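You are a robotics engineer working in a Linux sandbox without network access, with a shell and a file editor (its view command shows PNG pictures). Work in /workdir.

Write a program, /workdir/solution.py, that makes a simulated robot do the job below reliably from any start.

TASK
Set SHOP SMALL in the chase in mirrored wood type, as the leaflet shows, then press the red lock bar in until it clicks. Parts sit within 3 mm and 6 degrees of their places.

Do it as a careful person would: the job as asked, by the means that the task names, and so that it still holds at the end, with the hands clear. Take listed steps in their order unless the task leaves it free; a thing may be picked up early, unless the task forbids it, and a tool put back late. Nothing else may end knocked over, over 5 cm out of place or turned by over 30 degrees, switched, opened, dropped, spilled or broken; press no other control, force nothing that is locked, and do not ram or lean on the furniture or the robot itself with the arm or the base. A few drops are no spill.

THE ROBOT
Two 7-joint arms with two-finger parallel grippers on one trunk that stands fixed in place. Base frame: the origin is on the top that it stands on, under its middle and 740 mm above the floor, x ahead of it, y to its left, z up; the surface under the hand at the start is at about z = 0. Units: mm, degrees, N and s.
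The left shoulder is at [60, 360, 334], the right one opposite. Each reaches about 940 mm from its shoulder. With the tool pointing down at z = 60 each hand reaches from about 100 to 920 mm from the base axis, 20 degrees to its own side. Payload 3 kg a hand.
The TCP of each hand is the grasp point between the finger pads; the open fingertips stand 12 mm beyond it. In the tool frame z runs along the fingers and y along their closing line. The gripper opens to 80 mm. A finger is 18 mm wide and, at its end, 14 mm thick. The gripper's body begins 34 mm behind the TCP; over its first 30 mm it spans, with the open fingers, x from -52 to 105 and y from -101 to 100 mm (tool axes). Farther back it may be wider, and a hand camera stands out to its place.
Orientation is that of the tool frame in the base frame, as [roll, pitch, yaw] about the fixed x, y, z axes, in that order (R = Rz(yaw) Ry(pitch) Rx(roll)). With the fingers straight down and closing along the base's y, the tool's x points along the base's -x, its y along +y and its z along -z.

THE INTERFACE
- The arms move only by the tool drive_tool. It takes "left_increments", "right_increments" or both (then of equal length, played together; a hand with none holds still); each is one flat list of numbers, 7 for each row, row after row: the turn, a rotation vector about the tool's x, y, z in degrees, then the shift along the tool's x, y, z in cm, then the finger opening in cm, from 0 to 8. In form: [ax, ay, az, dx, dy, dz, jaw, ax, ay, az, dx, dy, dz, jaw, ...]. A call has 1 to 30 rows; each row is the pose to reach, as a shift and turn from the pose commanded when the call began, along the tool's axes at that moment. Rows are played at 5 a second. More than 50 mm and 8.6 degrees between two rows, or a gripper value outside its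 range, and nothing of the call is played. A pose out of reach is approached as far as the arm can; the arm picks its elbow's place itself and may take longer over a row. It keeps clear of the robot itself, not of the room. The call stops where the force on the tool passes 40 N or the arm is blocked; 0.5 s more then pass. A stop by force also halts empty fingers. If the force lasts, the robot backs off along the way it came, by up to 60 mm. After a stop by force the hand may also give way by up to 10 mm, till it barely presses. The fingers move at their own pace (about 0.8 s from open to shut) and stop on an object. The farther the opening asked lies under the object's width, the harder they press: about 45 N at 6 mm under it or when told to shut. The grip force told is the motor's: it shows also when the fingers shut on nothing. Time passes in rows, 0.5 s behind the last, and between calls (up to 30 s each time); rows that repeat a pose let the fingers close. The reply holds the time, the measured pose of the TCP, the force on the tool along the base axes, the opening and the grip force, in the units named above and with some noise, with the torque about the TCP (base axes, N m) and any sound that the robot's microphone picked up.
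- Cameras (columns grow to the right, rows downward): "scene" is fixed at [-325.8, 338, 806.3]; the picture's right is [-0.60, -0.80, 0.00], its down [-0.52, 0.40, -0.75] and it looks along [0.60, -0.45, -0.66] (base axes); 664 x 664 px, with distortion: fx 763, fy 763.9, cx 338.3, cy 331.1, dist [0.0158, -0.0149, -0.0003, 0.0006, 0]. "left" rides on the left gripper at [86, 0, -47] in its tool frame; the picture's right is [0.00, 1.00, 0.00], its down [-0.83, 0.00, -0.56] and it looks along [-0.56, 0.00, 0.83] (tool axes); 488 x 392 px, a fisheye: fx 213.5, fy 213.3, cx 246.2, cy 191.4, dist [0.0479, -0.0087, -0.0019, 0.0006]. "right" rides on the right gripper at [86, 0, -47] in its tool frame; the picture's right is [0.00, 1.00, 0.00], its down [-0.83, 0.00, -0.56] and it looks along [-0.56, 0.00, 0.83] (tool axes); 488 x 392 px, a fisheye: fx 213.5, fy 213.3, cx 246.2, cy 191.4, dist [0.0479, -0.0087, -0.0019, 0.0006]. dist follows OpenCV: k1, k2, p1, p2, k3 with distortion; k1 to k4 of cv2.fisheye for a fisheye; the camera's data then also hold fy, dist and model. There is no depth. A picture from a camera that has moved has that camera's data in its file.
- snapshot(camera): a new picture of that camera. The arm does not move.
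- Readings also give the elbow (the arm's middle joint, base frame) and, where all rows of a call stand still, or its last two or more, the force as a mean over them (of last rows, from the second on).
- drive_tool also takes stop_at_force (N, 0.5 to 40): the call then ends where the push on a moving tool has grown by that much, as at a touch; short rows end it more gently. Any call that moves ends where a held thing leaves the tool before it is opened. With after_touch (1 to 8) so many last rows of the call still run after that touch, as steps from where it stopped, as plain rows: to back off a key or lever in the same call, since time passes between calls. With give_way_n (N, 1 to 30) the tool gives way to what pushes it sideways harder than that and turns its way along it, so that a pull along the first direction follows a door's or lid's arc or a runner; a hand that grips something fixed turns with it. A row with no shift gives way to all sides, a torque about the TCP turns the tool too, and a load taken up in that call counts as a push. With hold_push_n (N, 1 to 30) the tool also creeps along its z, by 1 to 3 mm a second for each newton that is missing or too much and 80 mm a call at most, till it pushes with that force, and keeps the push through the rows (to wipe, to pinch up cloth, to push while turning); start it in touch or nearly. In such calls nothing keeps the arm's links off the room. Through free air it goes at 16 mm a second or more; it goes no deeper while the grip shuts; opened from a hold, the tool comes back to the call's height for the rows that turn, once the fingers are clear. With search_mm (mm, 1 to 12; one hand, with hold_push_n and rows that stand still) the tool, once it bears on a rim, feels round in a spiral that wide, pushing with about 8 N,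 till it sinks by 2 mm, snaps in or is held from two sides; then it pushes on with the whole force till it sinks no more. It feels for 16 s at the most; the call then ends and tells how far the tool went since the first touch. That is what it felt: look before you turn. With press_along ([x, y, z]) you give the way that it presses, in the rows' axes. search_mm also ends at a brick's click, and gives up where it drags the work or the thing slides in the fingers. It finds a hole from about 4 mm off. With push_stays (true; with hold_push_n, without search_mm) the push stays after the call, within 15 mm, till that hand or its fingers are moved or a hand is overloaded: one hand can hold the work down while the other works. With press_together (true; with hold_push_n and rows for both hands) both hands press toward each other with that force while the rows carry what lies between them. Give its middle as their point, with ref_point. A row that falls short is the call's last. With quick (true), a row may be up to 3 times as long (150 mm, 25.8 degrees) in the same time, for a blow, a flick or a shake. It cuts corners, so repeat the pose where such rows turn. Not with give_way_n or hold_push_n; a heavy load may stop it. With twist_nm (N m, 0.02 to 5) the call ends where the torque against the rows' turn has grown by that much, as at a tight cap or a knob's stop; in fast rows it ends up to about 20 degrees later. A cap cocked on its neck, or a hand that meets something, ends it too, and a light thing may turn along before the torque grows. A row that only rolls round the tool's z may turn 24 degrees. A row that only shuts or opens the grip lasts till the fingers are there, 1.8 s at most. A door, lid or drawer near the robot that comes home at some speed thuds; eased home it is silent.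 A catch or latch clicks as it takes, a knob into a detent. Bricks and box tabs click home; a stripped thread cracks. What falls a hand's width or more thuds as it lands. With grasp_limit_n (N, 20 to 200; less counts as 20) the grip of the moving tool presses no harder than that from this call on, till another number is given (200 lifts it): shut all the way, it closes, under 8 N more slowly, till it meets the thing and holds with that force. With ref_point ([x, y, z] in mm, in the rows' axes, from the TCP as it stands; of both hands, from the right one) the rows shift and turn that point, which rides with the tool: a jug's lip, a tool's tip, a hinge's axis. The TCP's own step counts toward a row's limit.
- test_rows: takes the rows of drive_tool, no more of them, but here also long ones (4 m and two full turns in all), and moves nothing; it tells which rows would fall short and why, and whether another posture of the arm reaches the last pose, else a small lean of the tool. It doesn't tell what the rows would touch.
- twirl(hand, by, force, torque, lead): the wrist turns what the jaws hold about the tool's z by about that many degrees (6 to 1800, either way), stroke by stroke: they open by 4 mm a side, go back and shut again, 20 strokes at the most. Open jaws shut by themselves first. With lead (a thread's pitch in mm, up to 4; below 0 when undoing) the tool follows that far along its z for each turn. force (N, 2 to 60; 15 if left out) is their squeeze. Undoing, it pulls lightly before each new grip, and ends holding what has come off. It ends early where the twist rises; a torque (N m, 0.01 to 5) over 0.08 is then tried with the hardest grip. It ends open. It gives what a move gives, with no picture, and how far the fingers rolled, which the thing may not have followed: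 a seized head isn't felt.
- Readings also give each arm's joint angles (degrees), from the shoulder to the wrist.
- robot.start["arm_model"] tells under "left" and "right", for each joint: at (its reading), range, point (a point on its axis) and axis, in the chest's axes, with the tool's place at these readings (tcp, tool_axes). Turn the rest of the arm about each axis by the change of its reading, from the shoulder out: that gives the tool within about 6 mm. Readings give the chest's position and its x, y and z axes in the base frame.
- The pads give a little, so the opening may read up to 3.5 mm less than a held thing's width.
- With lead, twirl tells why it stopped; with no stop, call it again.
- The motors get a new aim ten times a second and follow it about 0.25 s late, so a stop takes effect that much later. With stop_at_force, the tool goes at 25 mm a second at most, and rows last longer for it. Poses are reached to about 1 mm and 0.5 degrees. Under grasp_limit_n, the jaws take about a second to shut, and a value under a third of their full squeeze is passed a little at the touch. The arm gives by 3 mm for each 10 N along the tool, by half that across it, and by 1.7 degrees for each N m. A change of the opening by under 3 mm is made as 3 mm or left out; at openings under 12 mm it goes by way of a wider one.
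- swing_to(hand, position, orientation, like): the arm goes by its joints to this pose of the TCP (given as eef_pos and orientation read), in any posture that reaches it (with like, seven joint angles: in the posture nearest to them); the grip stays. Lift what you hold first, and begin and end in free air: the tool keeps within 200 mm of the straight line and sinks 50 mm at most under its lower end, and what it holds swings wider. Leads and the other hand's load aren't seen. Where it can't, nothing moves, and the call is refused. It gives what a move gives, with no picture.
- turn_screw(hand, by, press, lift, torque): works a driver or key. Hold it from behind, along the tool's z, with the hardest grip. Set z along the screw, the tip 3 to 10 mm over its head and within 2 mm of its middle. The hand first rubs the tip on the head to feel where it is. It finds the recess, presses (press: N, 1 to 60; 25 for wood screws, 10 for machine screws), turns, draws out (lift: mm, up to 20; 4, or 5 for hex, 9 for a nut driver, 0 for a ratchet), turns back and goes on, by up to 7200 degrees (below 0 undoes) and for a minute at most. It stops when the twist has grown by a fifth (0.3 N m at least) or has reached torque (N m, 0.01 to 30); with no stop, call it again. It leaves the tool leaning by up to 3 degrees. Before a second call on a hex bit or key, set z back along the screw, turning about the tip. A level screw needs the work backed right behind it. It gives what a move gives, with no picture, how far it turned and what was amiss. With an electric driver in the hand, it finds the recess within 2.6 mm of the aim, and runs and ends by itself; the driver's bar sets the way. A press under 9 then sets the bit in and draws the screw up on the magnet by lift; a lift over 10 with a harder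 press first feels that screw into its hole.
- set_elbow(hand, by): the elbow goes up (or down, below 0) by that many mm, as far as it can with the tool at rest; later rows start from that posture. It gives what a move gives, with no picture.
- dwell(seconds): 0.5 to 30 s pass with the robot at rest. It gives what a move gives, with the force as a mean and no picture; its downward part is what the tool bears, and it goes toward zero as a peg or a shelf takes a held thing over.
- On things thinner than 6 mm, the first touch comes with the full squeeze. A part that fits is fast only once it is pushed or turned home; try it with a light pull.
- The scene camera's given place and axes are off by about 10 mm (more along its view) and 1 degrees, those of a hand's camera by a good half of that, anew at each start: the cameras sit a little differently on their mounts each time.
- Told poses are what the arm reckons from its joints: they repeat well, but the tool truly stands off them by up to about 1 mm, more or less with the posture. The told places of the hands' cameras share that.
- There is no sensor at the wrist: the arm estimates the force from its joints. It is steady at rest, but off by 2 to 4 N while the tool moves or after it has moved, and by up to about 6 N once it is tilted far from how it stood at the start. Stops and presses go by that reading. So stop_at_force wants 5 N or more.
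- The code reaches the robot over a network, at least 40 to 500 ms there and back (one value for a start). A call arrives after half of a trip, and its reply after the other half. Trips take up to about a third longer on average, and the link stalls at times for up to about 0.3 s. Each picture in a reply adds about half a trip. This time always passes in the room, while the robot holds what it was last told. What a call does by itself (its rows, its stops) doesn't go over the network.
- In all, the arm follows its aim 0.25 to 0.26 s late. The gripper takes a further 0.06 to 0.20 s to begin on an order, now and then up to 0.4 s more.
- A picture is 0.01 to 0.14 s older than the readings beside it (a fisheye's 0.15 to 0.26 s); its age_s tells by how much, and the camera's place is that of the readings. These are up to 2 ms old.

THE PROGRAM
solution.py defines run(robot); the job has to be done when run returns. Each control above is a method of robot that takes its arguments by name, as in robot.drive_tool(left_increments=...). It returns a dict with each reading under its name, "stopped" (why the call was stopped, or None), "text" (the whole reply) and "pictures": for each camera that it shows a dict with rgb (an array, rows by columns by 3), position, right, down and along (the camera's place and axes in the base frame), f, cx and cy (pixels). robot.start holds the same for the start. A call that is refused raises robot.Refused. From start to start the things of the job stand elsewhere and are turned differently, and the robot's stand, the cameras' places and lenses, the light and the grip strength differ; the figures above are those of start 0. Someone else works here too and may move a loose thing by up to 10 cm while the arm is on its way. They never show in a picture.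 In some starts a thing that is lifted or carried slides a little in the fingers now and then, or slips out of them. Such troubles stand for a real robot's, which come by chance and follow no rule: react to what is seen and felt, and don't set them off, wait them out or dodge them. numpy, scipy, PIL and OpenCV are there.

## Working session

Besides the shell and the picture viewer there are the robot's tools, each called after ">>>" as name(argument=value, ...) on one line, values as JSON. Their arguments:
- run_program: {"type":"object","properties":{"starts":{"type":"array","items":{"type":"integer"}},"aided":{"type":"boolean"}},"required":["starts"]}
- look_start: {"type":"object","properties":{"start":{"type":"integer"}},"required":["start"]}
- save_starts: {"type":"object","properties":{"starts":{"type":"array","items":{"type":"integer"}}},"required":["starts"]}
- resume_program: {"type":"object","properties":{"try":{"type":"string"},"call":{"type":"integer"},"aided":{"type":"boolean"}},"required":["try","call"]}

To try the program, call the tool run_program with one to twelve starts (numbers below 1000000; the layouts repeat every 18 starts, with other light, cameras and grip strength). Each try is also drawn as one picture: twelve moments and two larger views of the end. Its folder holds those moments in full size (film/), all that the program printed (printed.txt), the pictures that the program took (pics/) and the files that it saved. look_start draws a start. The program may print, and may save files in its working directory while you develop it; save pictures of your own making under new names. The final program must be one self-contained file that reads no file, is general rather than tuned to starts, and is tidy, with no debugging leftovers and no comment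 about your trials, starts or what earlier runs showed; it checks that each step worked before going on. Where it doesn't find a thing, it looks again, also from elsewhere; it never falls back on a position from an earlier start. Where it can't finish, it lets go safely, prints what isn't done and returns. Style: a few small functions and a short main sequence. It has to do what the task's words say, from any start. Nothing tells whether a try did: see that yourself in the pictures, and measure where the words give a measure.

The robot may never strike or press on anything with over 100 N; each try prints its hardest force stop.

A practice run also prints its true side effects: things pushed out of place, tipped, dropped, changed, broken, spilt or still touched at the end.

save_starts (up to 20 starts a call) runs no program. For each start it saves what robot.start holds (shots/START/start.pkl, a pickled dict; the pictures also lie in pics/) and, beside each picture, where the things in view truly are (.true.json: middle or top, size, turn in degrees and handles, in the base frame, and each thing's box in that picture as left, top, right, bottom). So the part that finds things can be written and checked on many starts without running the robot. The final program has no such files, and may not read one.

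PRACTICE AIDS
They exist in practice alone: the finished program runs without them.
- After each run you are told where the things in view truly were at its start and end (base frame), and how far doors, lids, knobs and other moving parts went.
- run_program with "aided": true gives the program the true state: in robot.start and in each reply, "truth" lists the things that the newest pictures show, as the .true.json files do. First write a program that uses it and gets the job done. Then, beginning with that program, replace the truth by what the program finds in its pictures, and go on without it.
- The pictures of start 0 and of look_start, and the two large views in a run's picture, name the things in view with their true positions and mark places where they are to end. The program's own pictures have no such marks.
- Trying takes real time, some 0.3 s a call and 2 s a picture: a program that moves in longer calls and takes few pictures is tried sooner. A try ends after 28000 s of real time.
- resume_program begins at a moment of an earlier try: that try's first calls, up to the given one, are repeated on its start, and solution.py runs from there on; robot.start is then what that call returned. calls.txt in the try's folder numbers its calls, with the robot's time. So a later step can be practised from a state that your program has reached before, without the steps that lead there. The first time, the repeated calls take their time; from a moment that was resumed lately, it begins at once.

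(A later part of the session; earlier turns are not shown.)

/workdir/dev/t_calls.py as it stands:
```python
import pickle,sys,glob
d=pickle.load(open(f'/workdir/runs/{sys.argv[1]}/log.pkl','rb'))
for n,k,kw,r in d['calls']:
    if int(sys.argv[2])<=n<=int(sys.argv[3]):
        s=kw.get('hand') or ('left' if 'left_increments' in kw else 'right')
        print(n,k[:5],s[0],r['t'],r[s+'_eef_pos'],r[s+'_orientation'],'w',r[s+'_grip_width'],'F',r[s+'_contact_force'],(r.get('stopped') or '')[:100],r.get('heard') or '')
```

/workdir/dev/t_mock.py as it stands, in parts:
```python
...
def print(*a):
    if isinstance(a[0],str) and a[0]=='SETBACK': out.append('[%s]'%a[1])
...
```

View /tmp/ev0.png

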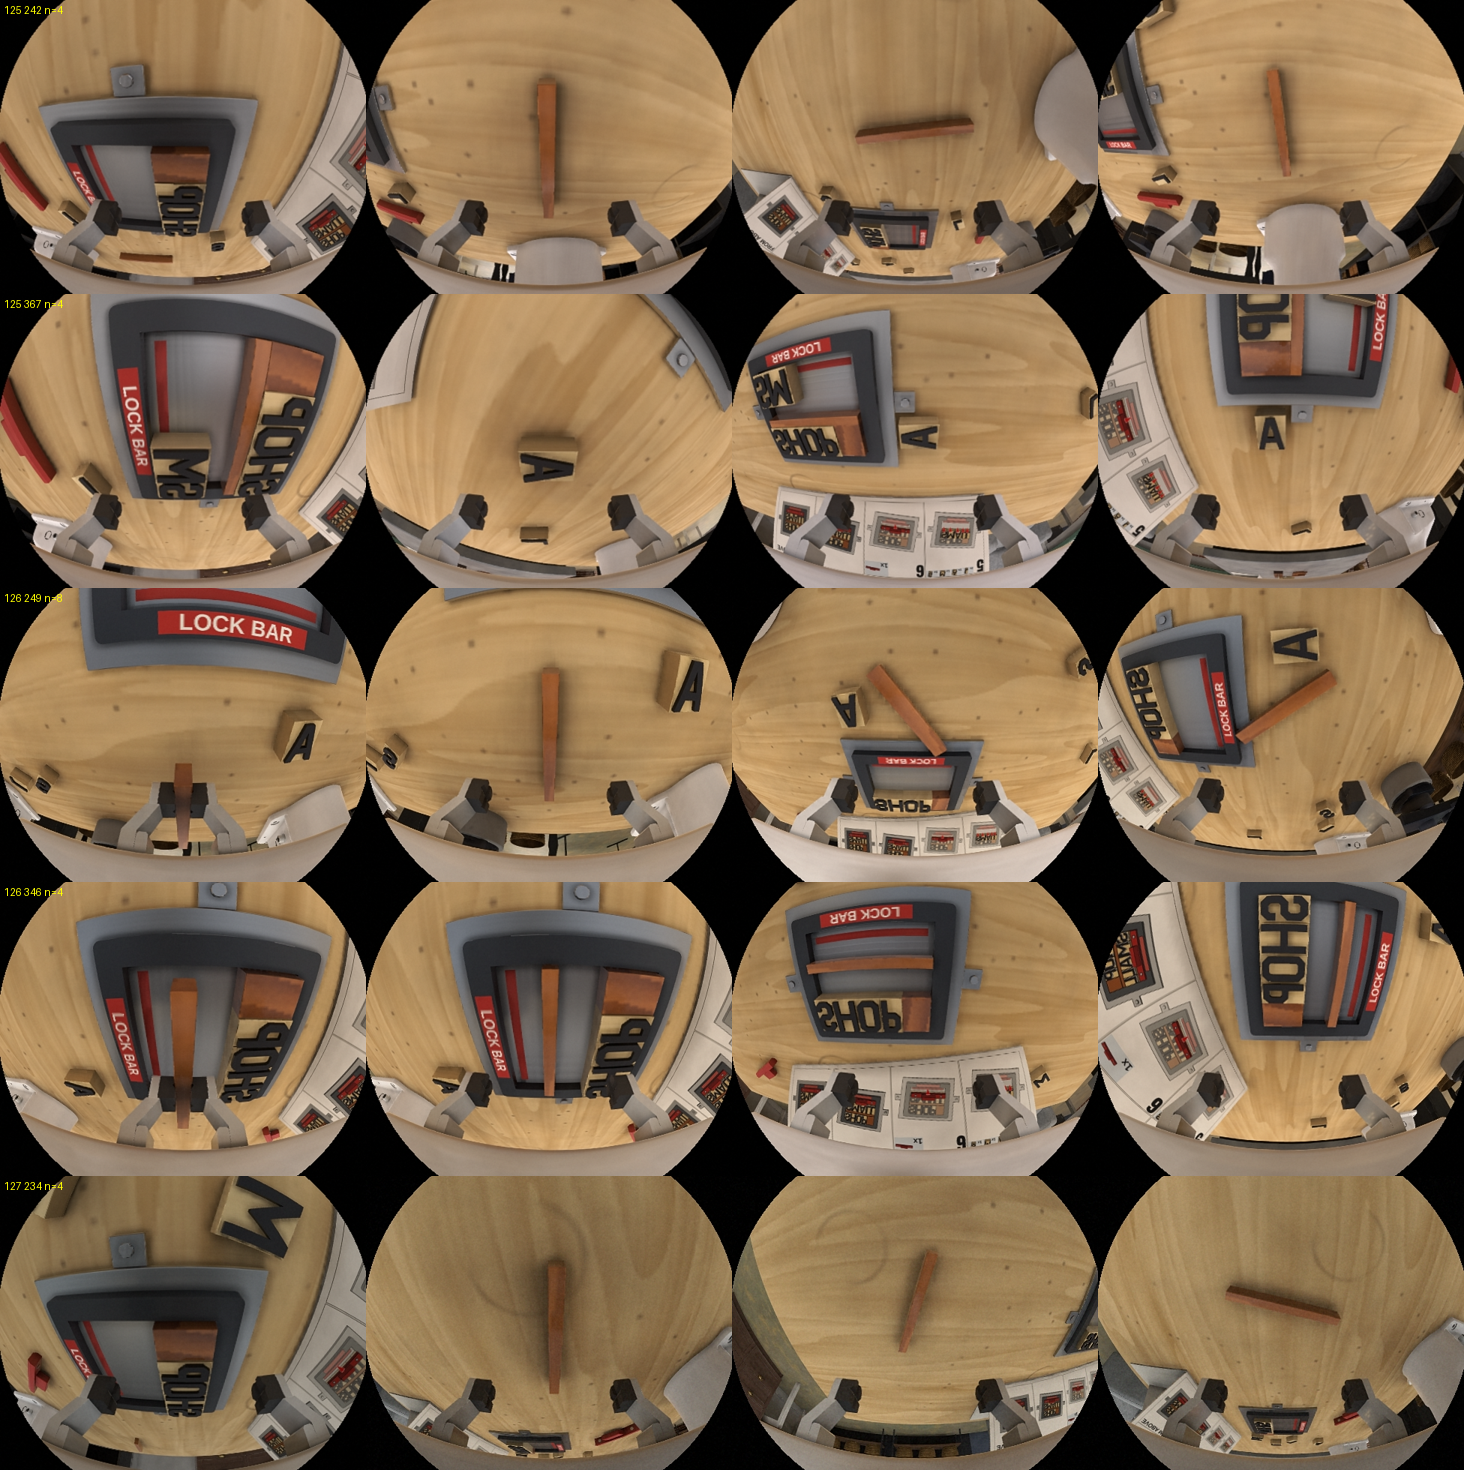

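View /tmp/ev1.png

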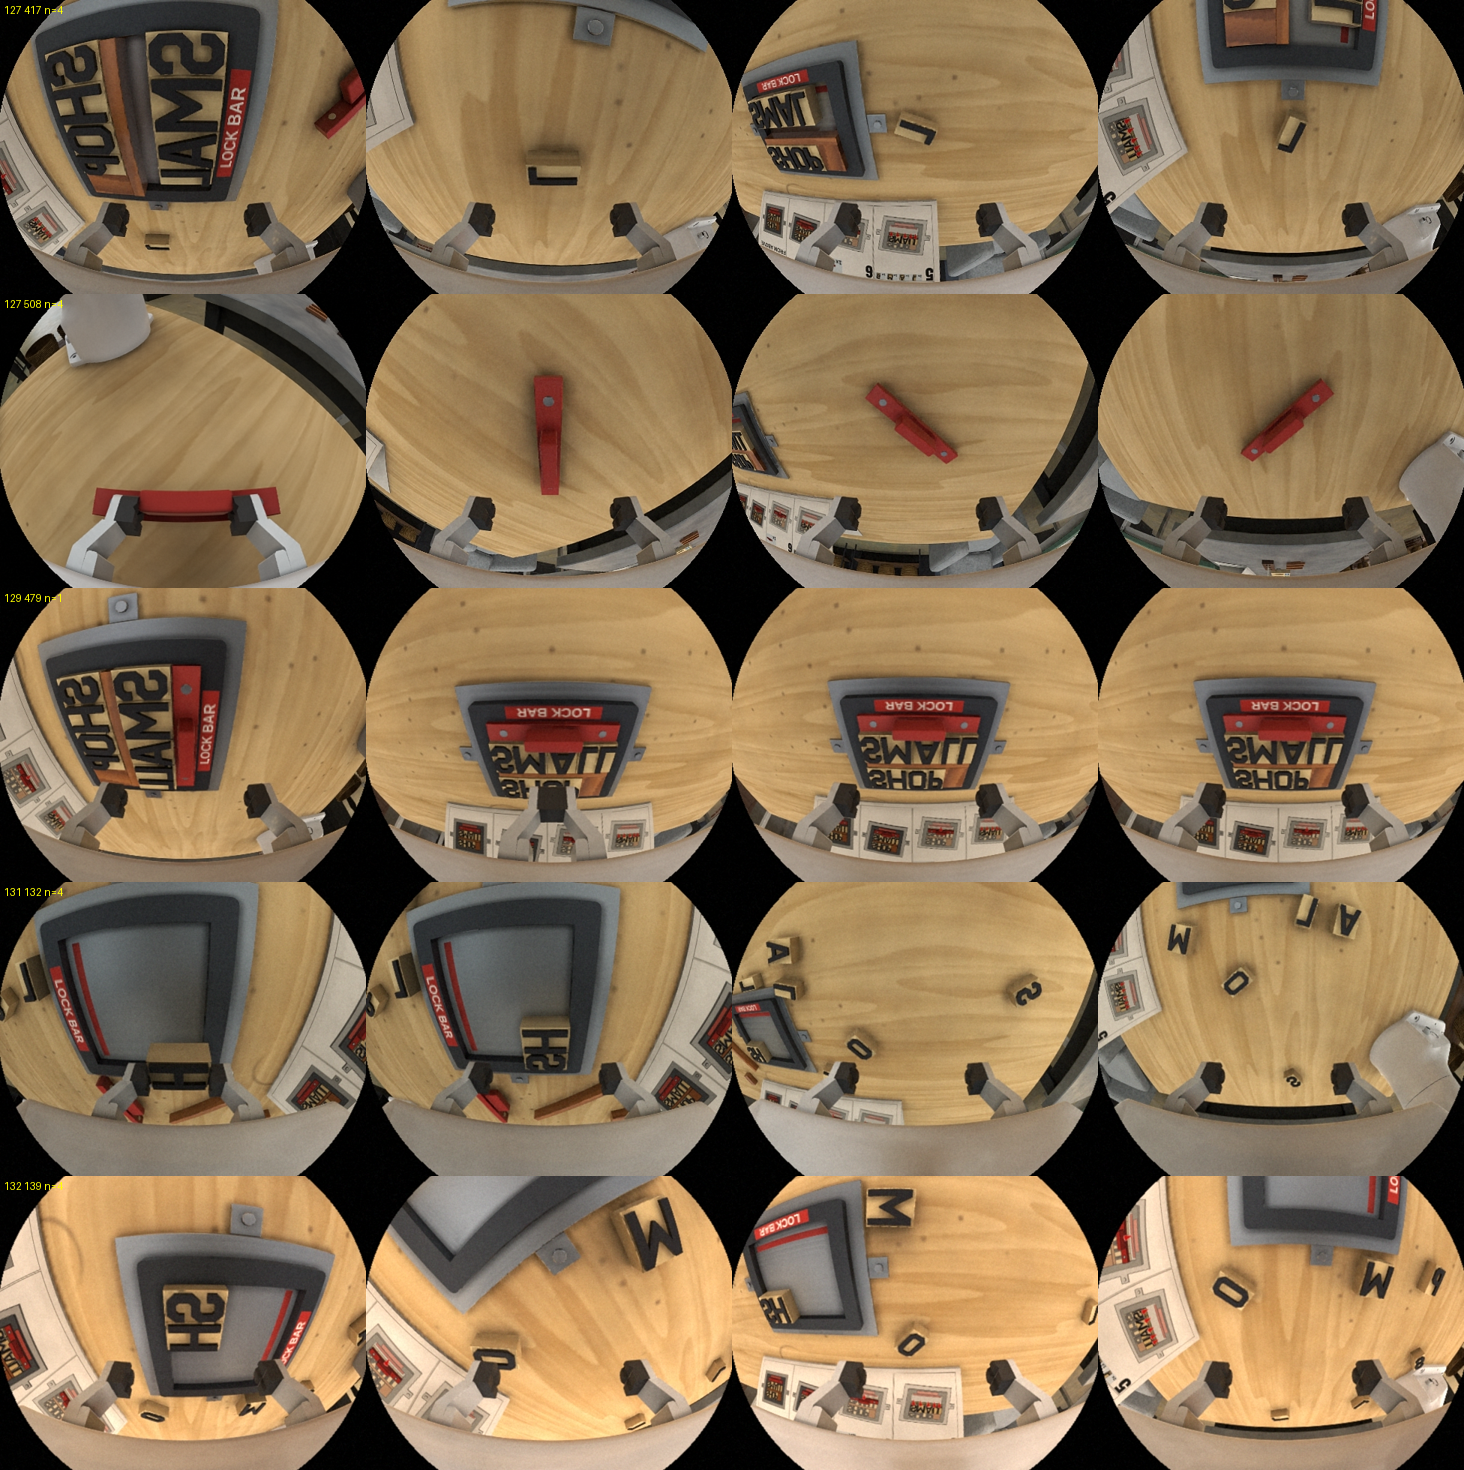

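View /tmp/ev2.png

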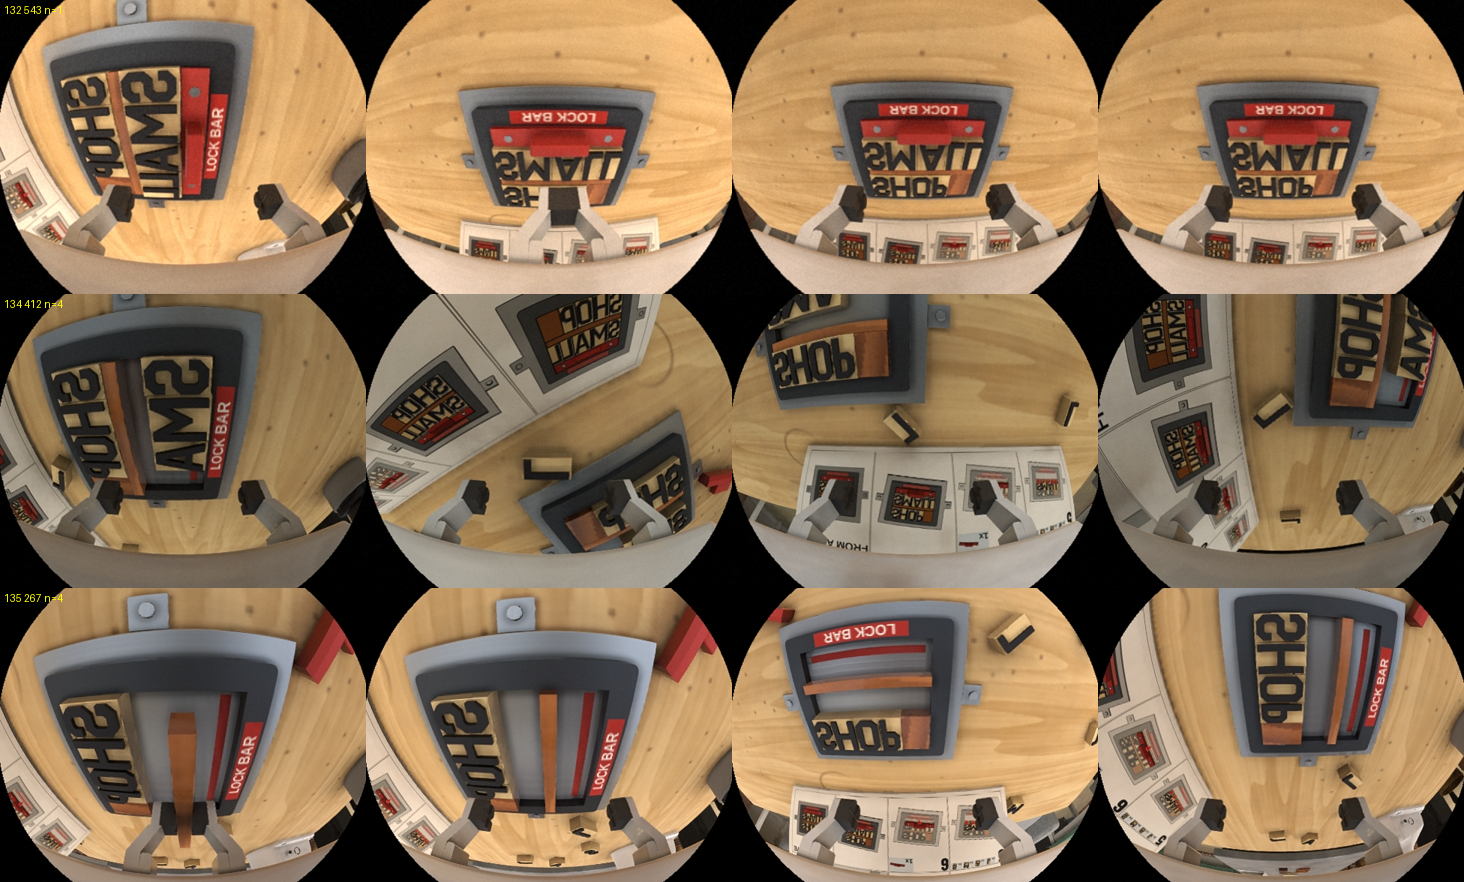

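```bash
cd /workdir/dev; ./mk.sh p1_geometry.py p2_vision.py p3_arm.py p4_job.py p5_main.py dbg.py x_job.py
```

```text
built
```

>>> run_program(starts=[124], aided=true)

```text
start 124: the program ran to its end; ended at 759 s after 413 calls; force stops 0; side effects: none; picture: runs/052_start124/film.png
truly, at the start (base frame, mm): type letter s middle [240.0, 272.0, 12.0], turned 129.0 degrees; type letter h middle [389.0, 517.0, 12.0], turned -167.0 degrees; type letter o middle [325.0, 425.0, 12.0], turned -132.0 degrees; type letter p middle [251.0, -117.0, 12.0], turned 143.0 degrees; type letter s middle [433.0, 258.0, 12.0], turned -96.0 degrees; type letter m middle [464.0, -38.0, 12.0], turned 69.0 degrees; type letter a middle [490.0, 425.0, 12.0], turned 151.0 degrees; type letter l middle [60.0, 202.0, 12.0], turned -9.0 degrees; type letter l middle [257.0, 154.0, 12.0], turned -81.0 degrees; spacing block middle [432.0, -209.0, 9.0], turned -167.0 degrees; spacing strip middle [325.0, -65.0, 9.0], turned -7.0 degrees; lock bar middle [219.0, -205.0, 10.0], turned 4.0 degrees; type setting leaflet middle [653.0, 105.0, 133.0], turned -89.0 degrees
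truly, at the end (base frame, mm): type letter s middle [364.0, 46.0, 18.0], turned -90.0 degrees; type letter h middle [416.0, 72.0, 18.0], turned 90.0 degrees; type letter o middle [416.0, 99.0, 18.0], turned -90.0 degrees; type letter p middle [417.0, 124.0, 18.0], turned -90.0 degrees; type letter s middle [416.0, 46.0, 18.0], turned -90.0 degrees; type letter m middle [364.0, 76.0, 18.0], turned -90.0 degrees; type letter a middle [364.0, 109.0, 18.0], turned -90.0 degrees; type letter l middle [364.0, 156.0, 18.0], turned -90.0 degrees; type letter l middle [364.0, 136.0, 18.0], turned -90.0 degrees; spacing block middle [417.0, 150.0, 15.0], turned -90.0 degrees; spacing strip middle [390.0, 100.0, 15.0], turned 90.0 degrees; lock bar middle [333.0, 100.0, 24.0], turned 90.0 degrees; type setting leaflet middle [653.0, 105.0, 133.0], turned -89.0 degrees
DONE
cpu 52 searches 0
```

```bash
cd /workdir/dev; cp final_v5.py ../solution.py; cmp ../solution.py ../runs/051_start124/solution.py && echo "final restored"; grep -n -B3 -A3 "stopped\|SETBACK\|pressed" ../runs/052_start124/dbg.txt | cut -c1-200
```

```text
final restored
81-    [ 0  0 -2] -> [-0.9 -0.1  1.2] [-2.1, 0.5, -0.8]
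82-set bar [-0.8  0.4  0.2] 0.80 True
83-   #409 t=754 drive_tool  snap
84:pressed 13 0.2535841462396107 [-3.0, 2.9, 14.0] True
85-set bar [ 0.1 -0.5 -0. ] 0.74 True
```

```bash
cd /workdir/runs; python - <<'E'
import numpy as np
def rd(r): return [(float(l.split()[1]),l.split()[3]) for l in open(r+'/calls.txt') if l[0].isdigit()]
a,b=rd('051_start124'),rd('052_start124')
da,db=np.diff([t for t,_ in a],prepend=0),np.diff([t for t,_ in b],prepend=0)
for i in range(len(a)):
    if a[i][1]!=b[i][1] or abs(da[i]-db[i])>0.45 or i>392: print(i+1,a[i][1],'%.1f'%da[i],'|',b[i][1],'%.1f'%db[i])
E
cd ../dev; python t_calls.py ../runs/052_start124 392 413 | cut -c1-140
```

```text
33 swing_to 3.3 | swing_to 4.0
75 swing_to 2.4 | swing_to 1.7
83 drive_tool 3.8 | drive_tool 2.9
86 drive_tool 2.5 | drive_tool 1.7
147 swing_to 1.6 | swing_to 2.2
148 drive_tool 1.3 | drive_tool 2.0
260 swing_to 2.7 | swing_to 3.5
271 swing_to 1.2 | swing_to 2.0
278 drive_tool 1.6 | drive_tool 2.4
283 swing_to 1.4 | swing_to 2.1
286 drive_tool 5.8 | drive_tool 5.2
291 swing_to 1.7 | swing_to 1.2
305 drive_tool 1.2 | swing_to 1.9
306 snapshot 0.2 | drive_tool 1.2
307 drive_tool 1.6 | snapshot 0.3
309 drive_tool 3.9 | drive_tool 2.2
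310 drive_tool 2.5 | drive_tool 4.0
311 drive_tool 1.7 | drive_tool 2.5
313 drive_tool 2.1 | drive_tool 1.6
314 snapshot 0.3 | drive_tool 2.1
315 swing_to 3.3 | snapshot 0.3
316 drive_tool 2.3 | swing_to 3.3
317 snapshot 0.3 | drive_tool 2.4
318 drive_tool 1.3 | snapshot 0.2
319 drive_tool 2.8 | drive_tool 1.4
320 drive_tool 3.3 | drive_tool 2.8
321 drive_tool 1.0 | drive_tool 3.4
322 drive_tool 1.5 | drive_tool 0.9
324 drive_tool 2.7 | drive_tool 2.2
325 drive_tool 3.4 | drive_tool 2.8
326 drive_tool 1.0 | drive_tool 3.3
327 drive_tool 1.6 | drive_tool 1.0
329 drive_tool 2.9 | drive_tool 1.1
331 drive_tool 0.9 | drive_tool 3.5
332 drive_tool 1.6 | drive_tool 1.0
334 drive_tool 2.4 | drive_tool 1.2
335 snapshot 0.2 | drive_tool 2.3
336 swing_to 5.8 | snapshot 0.3
337 swing_to 2.7 | swing_to 6.1
339 swing_to 2.9 | swing_to 2.1
341 swing_to 2.8 | swing_to 2.2
342 drive_tool 1.2 | swing_to 2.1
343 snapshot 0.3 | drive_tool 1.1
344 drive_tool 4.9 | snapshot 0.3
345 drive_tool 3.1 | drive_tool 5.8
346 drive_tool 2.0 | drive_tool 3.1
348 swing_to 1.7 | drive_tool 1.5
349 drive_tool 1.2 | swing_to 1.8
350 snapshot 0.2 | drive_tool 1.2
351 drive_tool 4.2 | snapshot 0.2
352 drive_tool 1.7 | drive_tool 4.3
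354 swing_to 6.8 | drive_tool 1.6
355 swing_to 1.5 | swing_to 7.2
357 drive_tool 2.2 | swing_to 1.3
358 snapshot 0.3 | drive_tool 2.1
359 drive_tool 5.9 | snapshot 0.3
360 drive_tool 3.4 | drive_tool 5.9
361 drive_tool 1.9 | drive_tool 3.3
363 swing_to 4.2 | drive_tool 1.6
364 swing_to 1.5 | swing_to 4.1
368 drive_tool 1.1 | swing_to 1.4
369 snapshot 0.3 | drive_tool 1.2
370 drive_tool 4.3 | snapshot 0.2
371 drive_tool 1.7 | drive_tool 4.3
373 swing_to 2.1 | drive_tool 1.6
375 drive_tool 2.2 | swing_to 1.9
376 snapshot 0.3 | drive_tool 2.2
377 drive_tool 1.7 | snapshot 0.3
378 drive_tool 3.2 | drive_tool 2.3
379 drive_tool 2.0 | drive_tool 3.3
381 swing_to 1.5 | drive_tool 1.5
394 snapshot 0.3 | snapshot 0.2
395 drive_tool 1.4 | drive_tool 1.5
396 drive_tool 1.2 | drive_tool 1.1
397 drive_tool 1.2 | drive_tool 1.3
398 drive_tool 1.2 | drive_tool 1.2
399 drive_tool 1.2 | drive_tool 1.1
400 drive_tool 1.2 | drive_tool 1.1
401 drive_tool 1.1 | drive_tool 1.3
402 drive_tool 1.1 | drive_tool 1.1
403 drive_tool 1.3 | drive_tool 1.2
404 drive_tool 1.9 | drive_tool 1.1
405 drive_tool 1.2 | drive_tool 1.4
406 drive_tool 1.1 | drive_tool 1.1
407 drive_tool 1.2 | drive_tool 1.2
408 drive_tool 1.5 | drive_tool 1.1
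409 drive_tool 3.3 | drive_tool 1.2
410 snapshot 0.3 | drive_tool 1.1
392 swing l 732.7 [332.2, 100.2, 98.7] [179.9, 0.1, -0.1] w 79.9 F [-1.1, -0.8, 0.0]  
393 drive l 735.3 [332.3, 100.1, 98.6] [179.9, 0.1, 0.0] w 0.0 F [-1.0, -0.7, 0.1]  
395 drive l 737.0 [332.8, 100.0, 64.2] [179.9, 0.1, 0.0] w 0.0 F [-1.1, -0.7, 0.4]  
396 drive l 738.1 [332.7, 100.1, 63.3] [179.9, 0.1, 0.0] w 0.0 F [-1.2, 0.0, 0.1]  
397 drive l 739.4 [332.9, 100.2, 62.4] [179.9, 0.1, 0.0] w 0.0 F [-0.8, 0.0, -0.1]  
398 drive l 740.6 [332.9, 100.2, 61.2] [179.9, 0.1, 0.0] w 0.0 F [-1.5, -0.3, 0.6]  
399 drive l 741.7 [332.9, 100.0, 60.2] [179.9, 0.1, 0.0] w 0.0 F [-2.2, -0.4, -0.3]  
400 drive l 742.8 [332.7, 100.1, 59.2] [179.9, 0.1, 0.0] w 0.0 F [-1.3, -0.3, 0.0]  
401 drive l 744.1 [332.8, 100.2, 58.4] [179.9, 0.1, 0.0] w 0.0 F [-0.5, -0.4, 0.3]  
402 drive l 745.2 [333.1, 100.2, 57.4] [179.9, 0.1, 0.0] w 0.0 F [-0.9, -0.3, 0.9]  
403 drive l 746.4 [332.8, 100.2, 56.1] [179.9, 0.1, 0.0] w 0.0 F [-0.3, 0.0, 0.6]  
404 drive l 747.5 [332.9, 100.2, 55.4] [179.9, 0.1, 0.0] w 0.0 F [0.0, 0.0, 1.3]  
405 drive l 748.9 [333.0, 100.1, 55.3] [180.0, 0.1, 0.0] w 0.0 F [-0.5, 0.3, 4.6]  
406 drive l 750.0 [333.3, 99.9, 55.3] [180.0, 0.1, 0.0] w 0.0 F [-1.0, 0.7, 7.5]  
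407 drive l 751.2 [333.4, 99.9, 55.2] [180.0, 0.1, 0.0] w 0.0 F [-1.8, 1.5, 10.4]  
408 drive l 752.3 [333.4, 99.8, 55.1] [180.0, 0.1, 0.0] w 0.0 F [-2.5, 2.1, 13.2]  
409 drive l 753.5 [333.3, 99.7, 54.3] [-180.0, 0.1, 0.0] w 0.0 F [-3.0, 2.9, 14.0]  snap
410 drive l 754.6 [333.2, 99.9, 57.0] [180.0, 0.1, 0.0] w 0.0 F [-1.7, -0.9, 0.2]  
411 drive l 756.0 [332.2, 100.7, 114.0] [179.9, 0.1, 0.0] w 0.0 F [0.0, -0.4, 0.1]  
412 drive l 758.6 [332.4, 100.6, 113.8] [179.9, 0.1, 0.0] w 79.9 F [-0.1, -0.4, 0.1]  
```

```bash
cd /workdir; printf 'def run(robot):\n    print(robot.start.get("stopped"), robot.start.get("heard"))\n    print(robot.start["text"][:700])\n' > solution.py
```

```text
(no output)
```

>>> resume_program(try="051_start124", call=406)

```text
start 124: the program ran to its end; ended at 748 s after 0 calls; force stops 1, the hardest at 40 N; side effects: sort lock is still touched; picture: runs/053_start124/film.png
truly, at the start (base frame, mm): type letter s middle [240.0, 272.0, 12.0], turned 129.0 degrees; type letter h middle [389.0, 517.0, 12.0], turned -167.0 degrees; type letter o middle [325.0, 425.0, 12.0], turned -132.0 degrees; type letter p middle [251.0, -117.0, 12.0], turned 143.0 degrees; type letter s middle [433.0, 258.0, 12.0], turned -96.0 degrees; type letter m middle [464.0, -38.0, 12.0], turned 69.0 degrees; type letter a middle [490.0, 425.0, 12.0], turned 151.0 degrees; type letter l middle [60.0, 202.0, 12.0], turned -9.0 degrees; type letter l middle [257.0, 154.0, 12.0], turned -81.0 degrees; spacing block middle [432.0, -209.0, 9.0], turned -167.0 degrees; spacing strip middle [325.0, -65.0, 9.0], turned -7.0 degrees; lock bar middle [219.0, -205.0, 10.0], turned 4.0 degrees; type setting leaflet middle [653.0,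 105.0, 133.0], turned -89.0 degrees
truly, at the end (base frame, mm): type letter s middle [364.0, 46.0, 18.0], turned -90.0 degrees; type letter h middle [417.0, 72.0, 18.0], turned 90.0 degrees; type letter o middle [417.0, 99.0, 18.0], turned -90.0 degrees; type letter p middle [417.0, 124.0, 18.0], turned -90.0 degrees; type letter s middle [417.0, 46.0, 18.0], turned -90.0 degrees; type letter m middle [364.0, 76.0, 18.0], turned -90.0 degrees; type letter a middle [364.0, 109.0, 18.0], turned -90.0 degrees; type letter l middle [364.0, 136.0, 18.0], turned -90.0 degrees; spacing block middle [417.0, 150.0, 15.0], turned -90.0 degrees; spacing strip middle [390.0, 100.0, 15.0], turned 90.0 degrees; lock bar middle [333.0, 100.0, 24.0], turned 90.0 degrees; type setting leaflet middle [653.0, 105.0, 133.0], turned -89.0 degrees
stopped in row 2 (left hand): the force on the tool passed its limit at 40 N (the readings are from after the stop); the commanded pose is now the measured one snap
t: 748.3
left_eef_pos: [332.5, 101.1, 54.1]
left_orientation: [180.0, 0.0, -0.1]
left_contact_force: [-0.5, -1.4, 0.7]
left_ft_torque: [0.29, 0.04, -0.1]
left_grip_width: 9.9
left_grip_force: 0.1
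left_joint angles: [44.2, 11.6, -0.5, 159.1, 0.5, 9.3, -136.9]
left_elbow: [163.9, 260.0, 627.2]
right_eef_pos: [313.7, -611.9, 515.2]
right_orientation: [-179.9, 0.1, 179.9]
right_contact_force: [0.1, -0.4, 1.9]
right_ft_torque: [0.08, -0.05, -0.01]
right_grip_width: 79.9
right_grip_force: 0.0
right_joint angles: [-45.8, -35.2, 0.7, 125.2, 0.4, 89.9, -45.1]
right_elbow: [-19.0, -277.0, 640.0]
left joints allow a turn about the tool's z of: [120.0, -300.0]
chest position: [0.1, 0.1, 333.9]
chest axe
```

```bash
cd /workdir; cp dev/final_v5.py solution.py; cmp solution.py runs/051_start124/solution.py && echo "final restored"
```

```text
final restored
```

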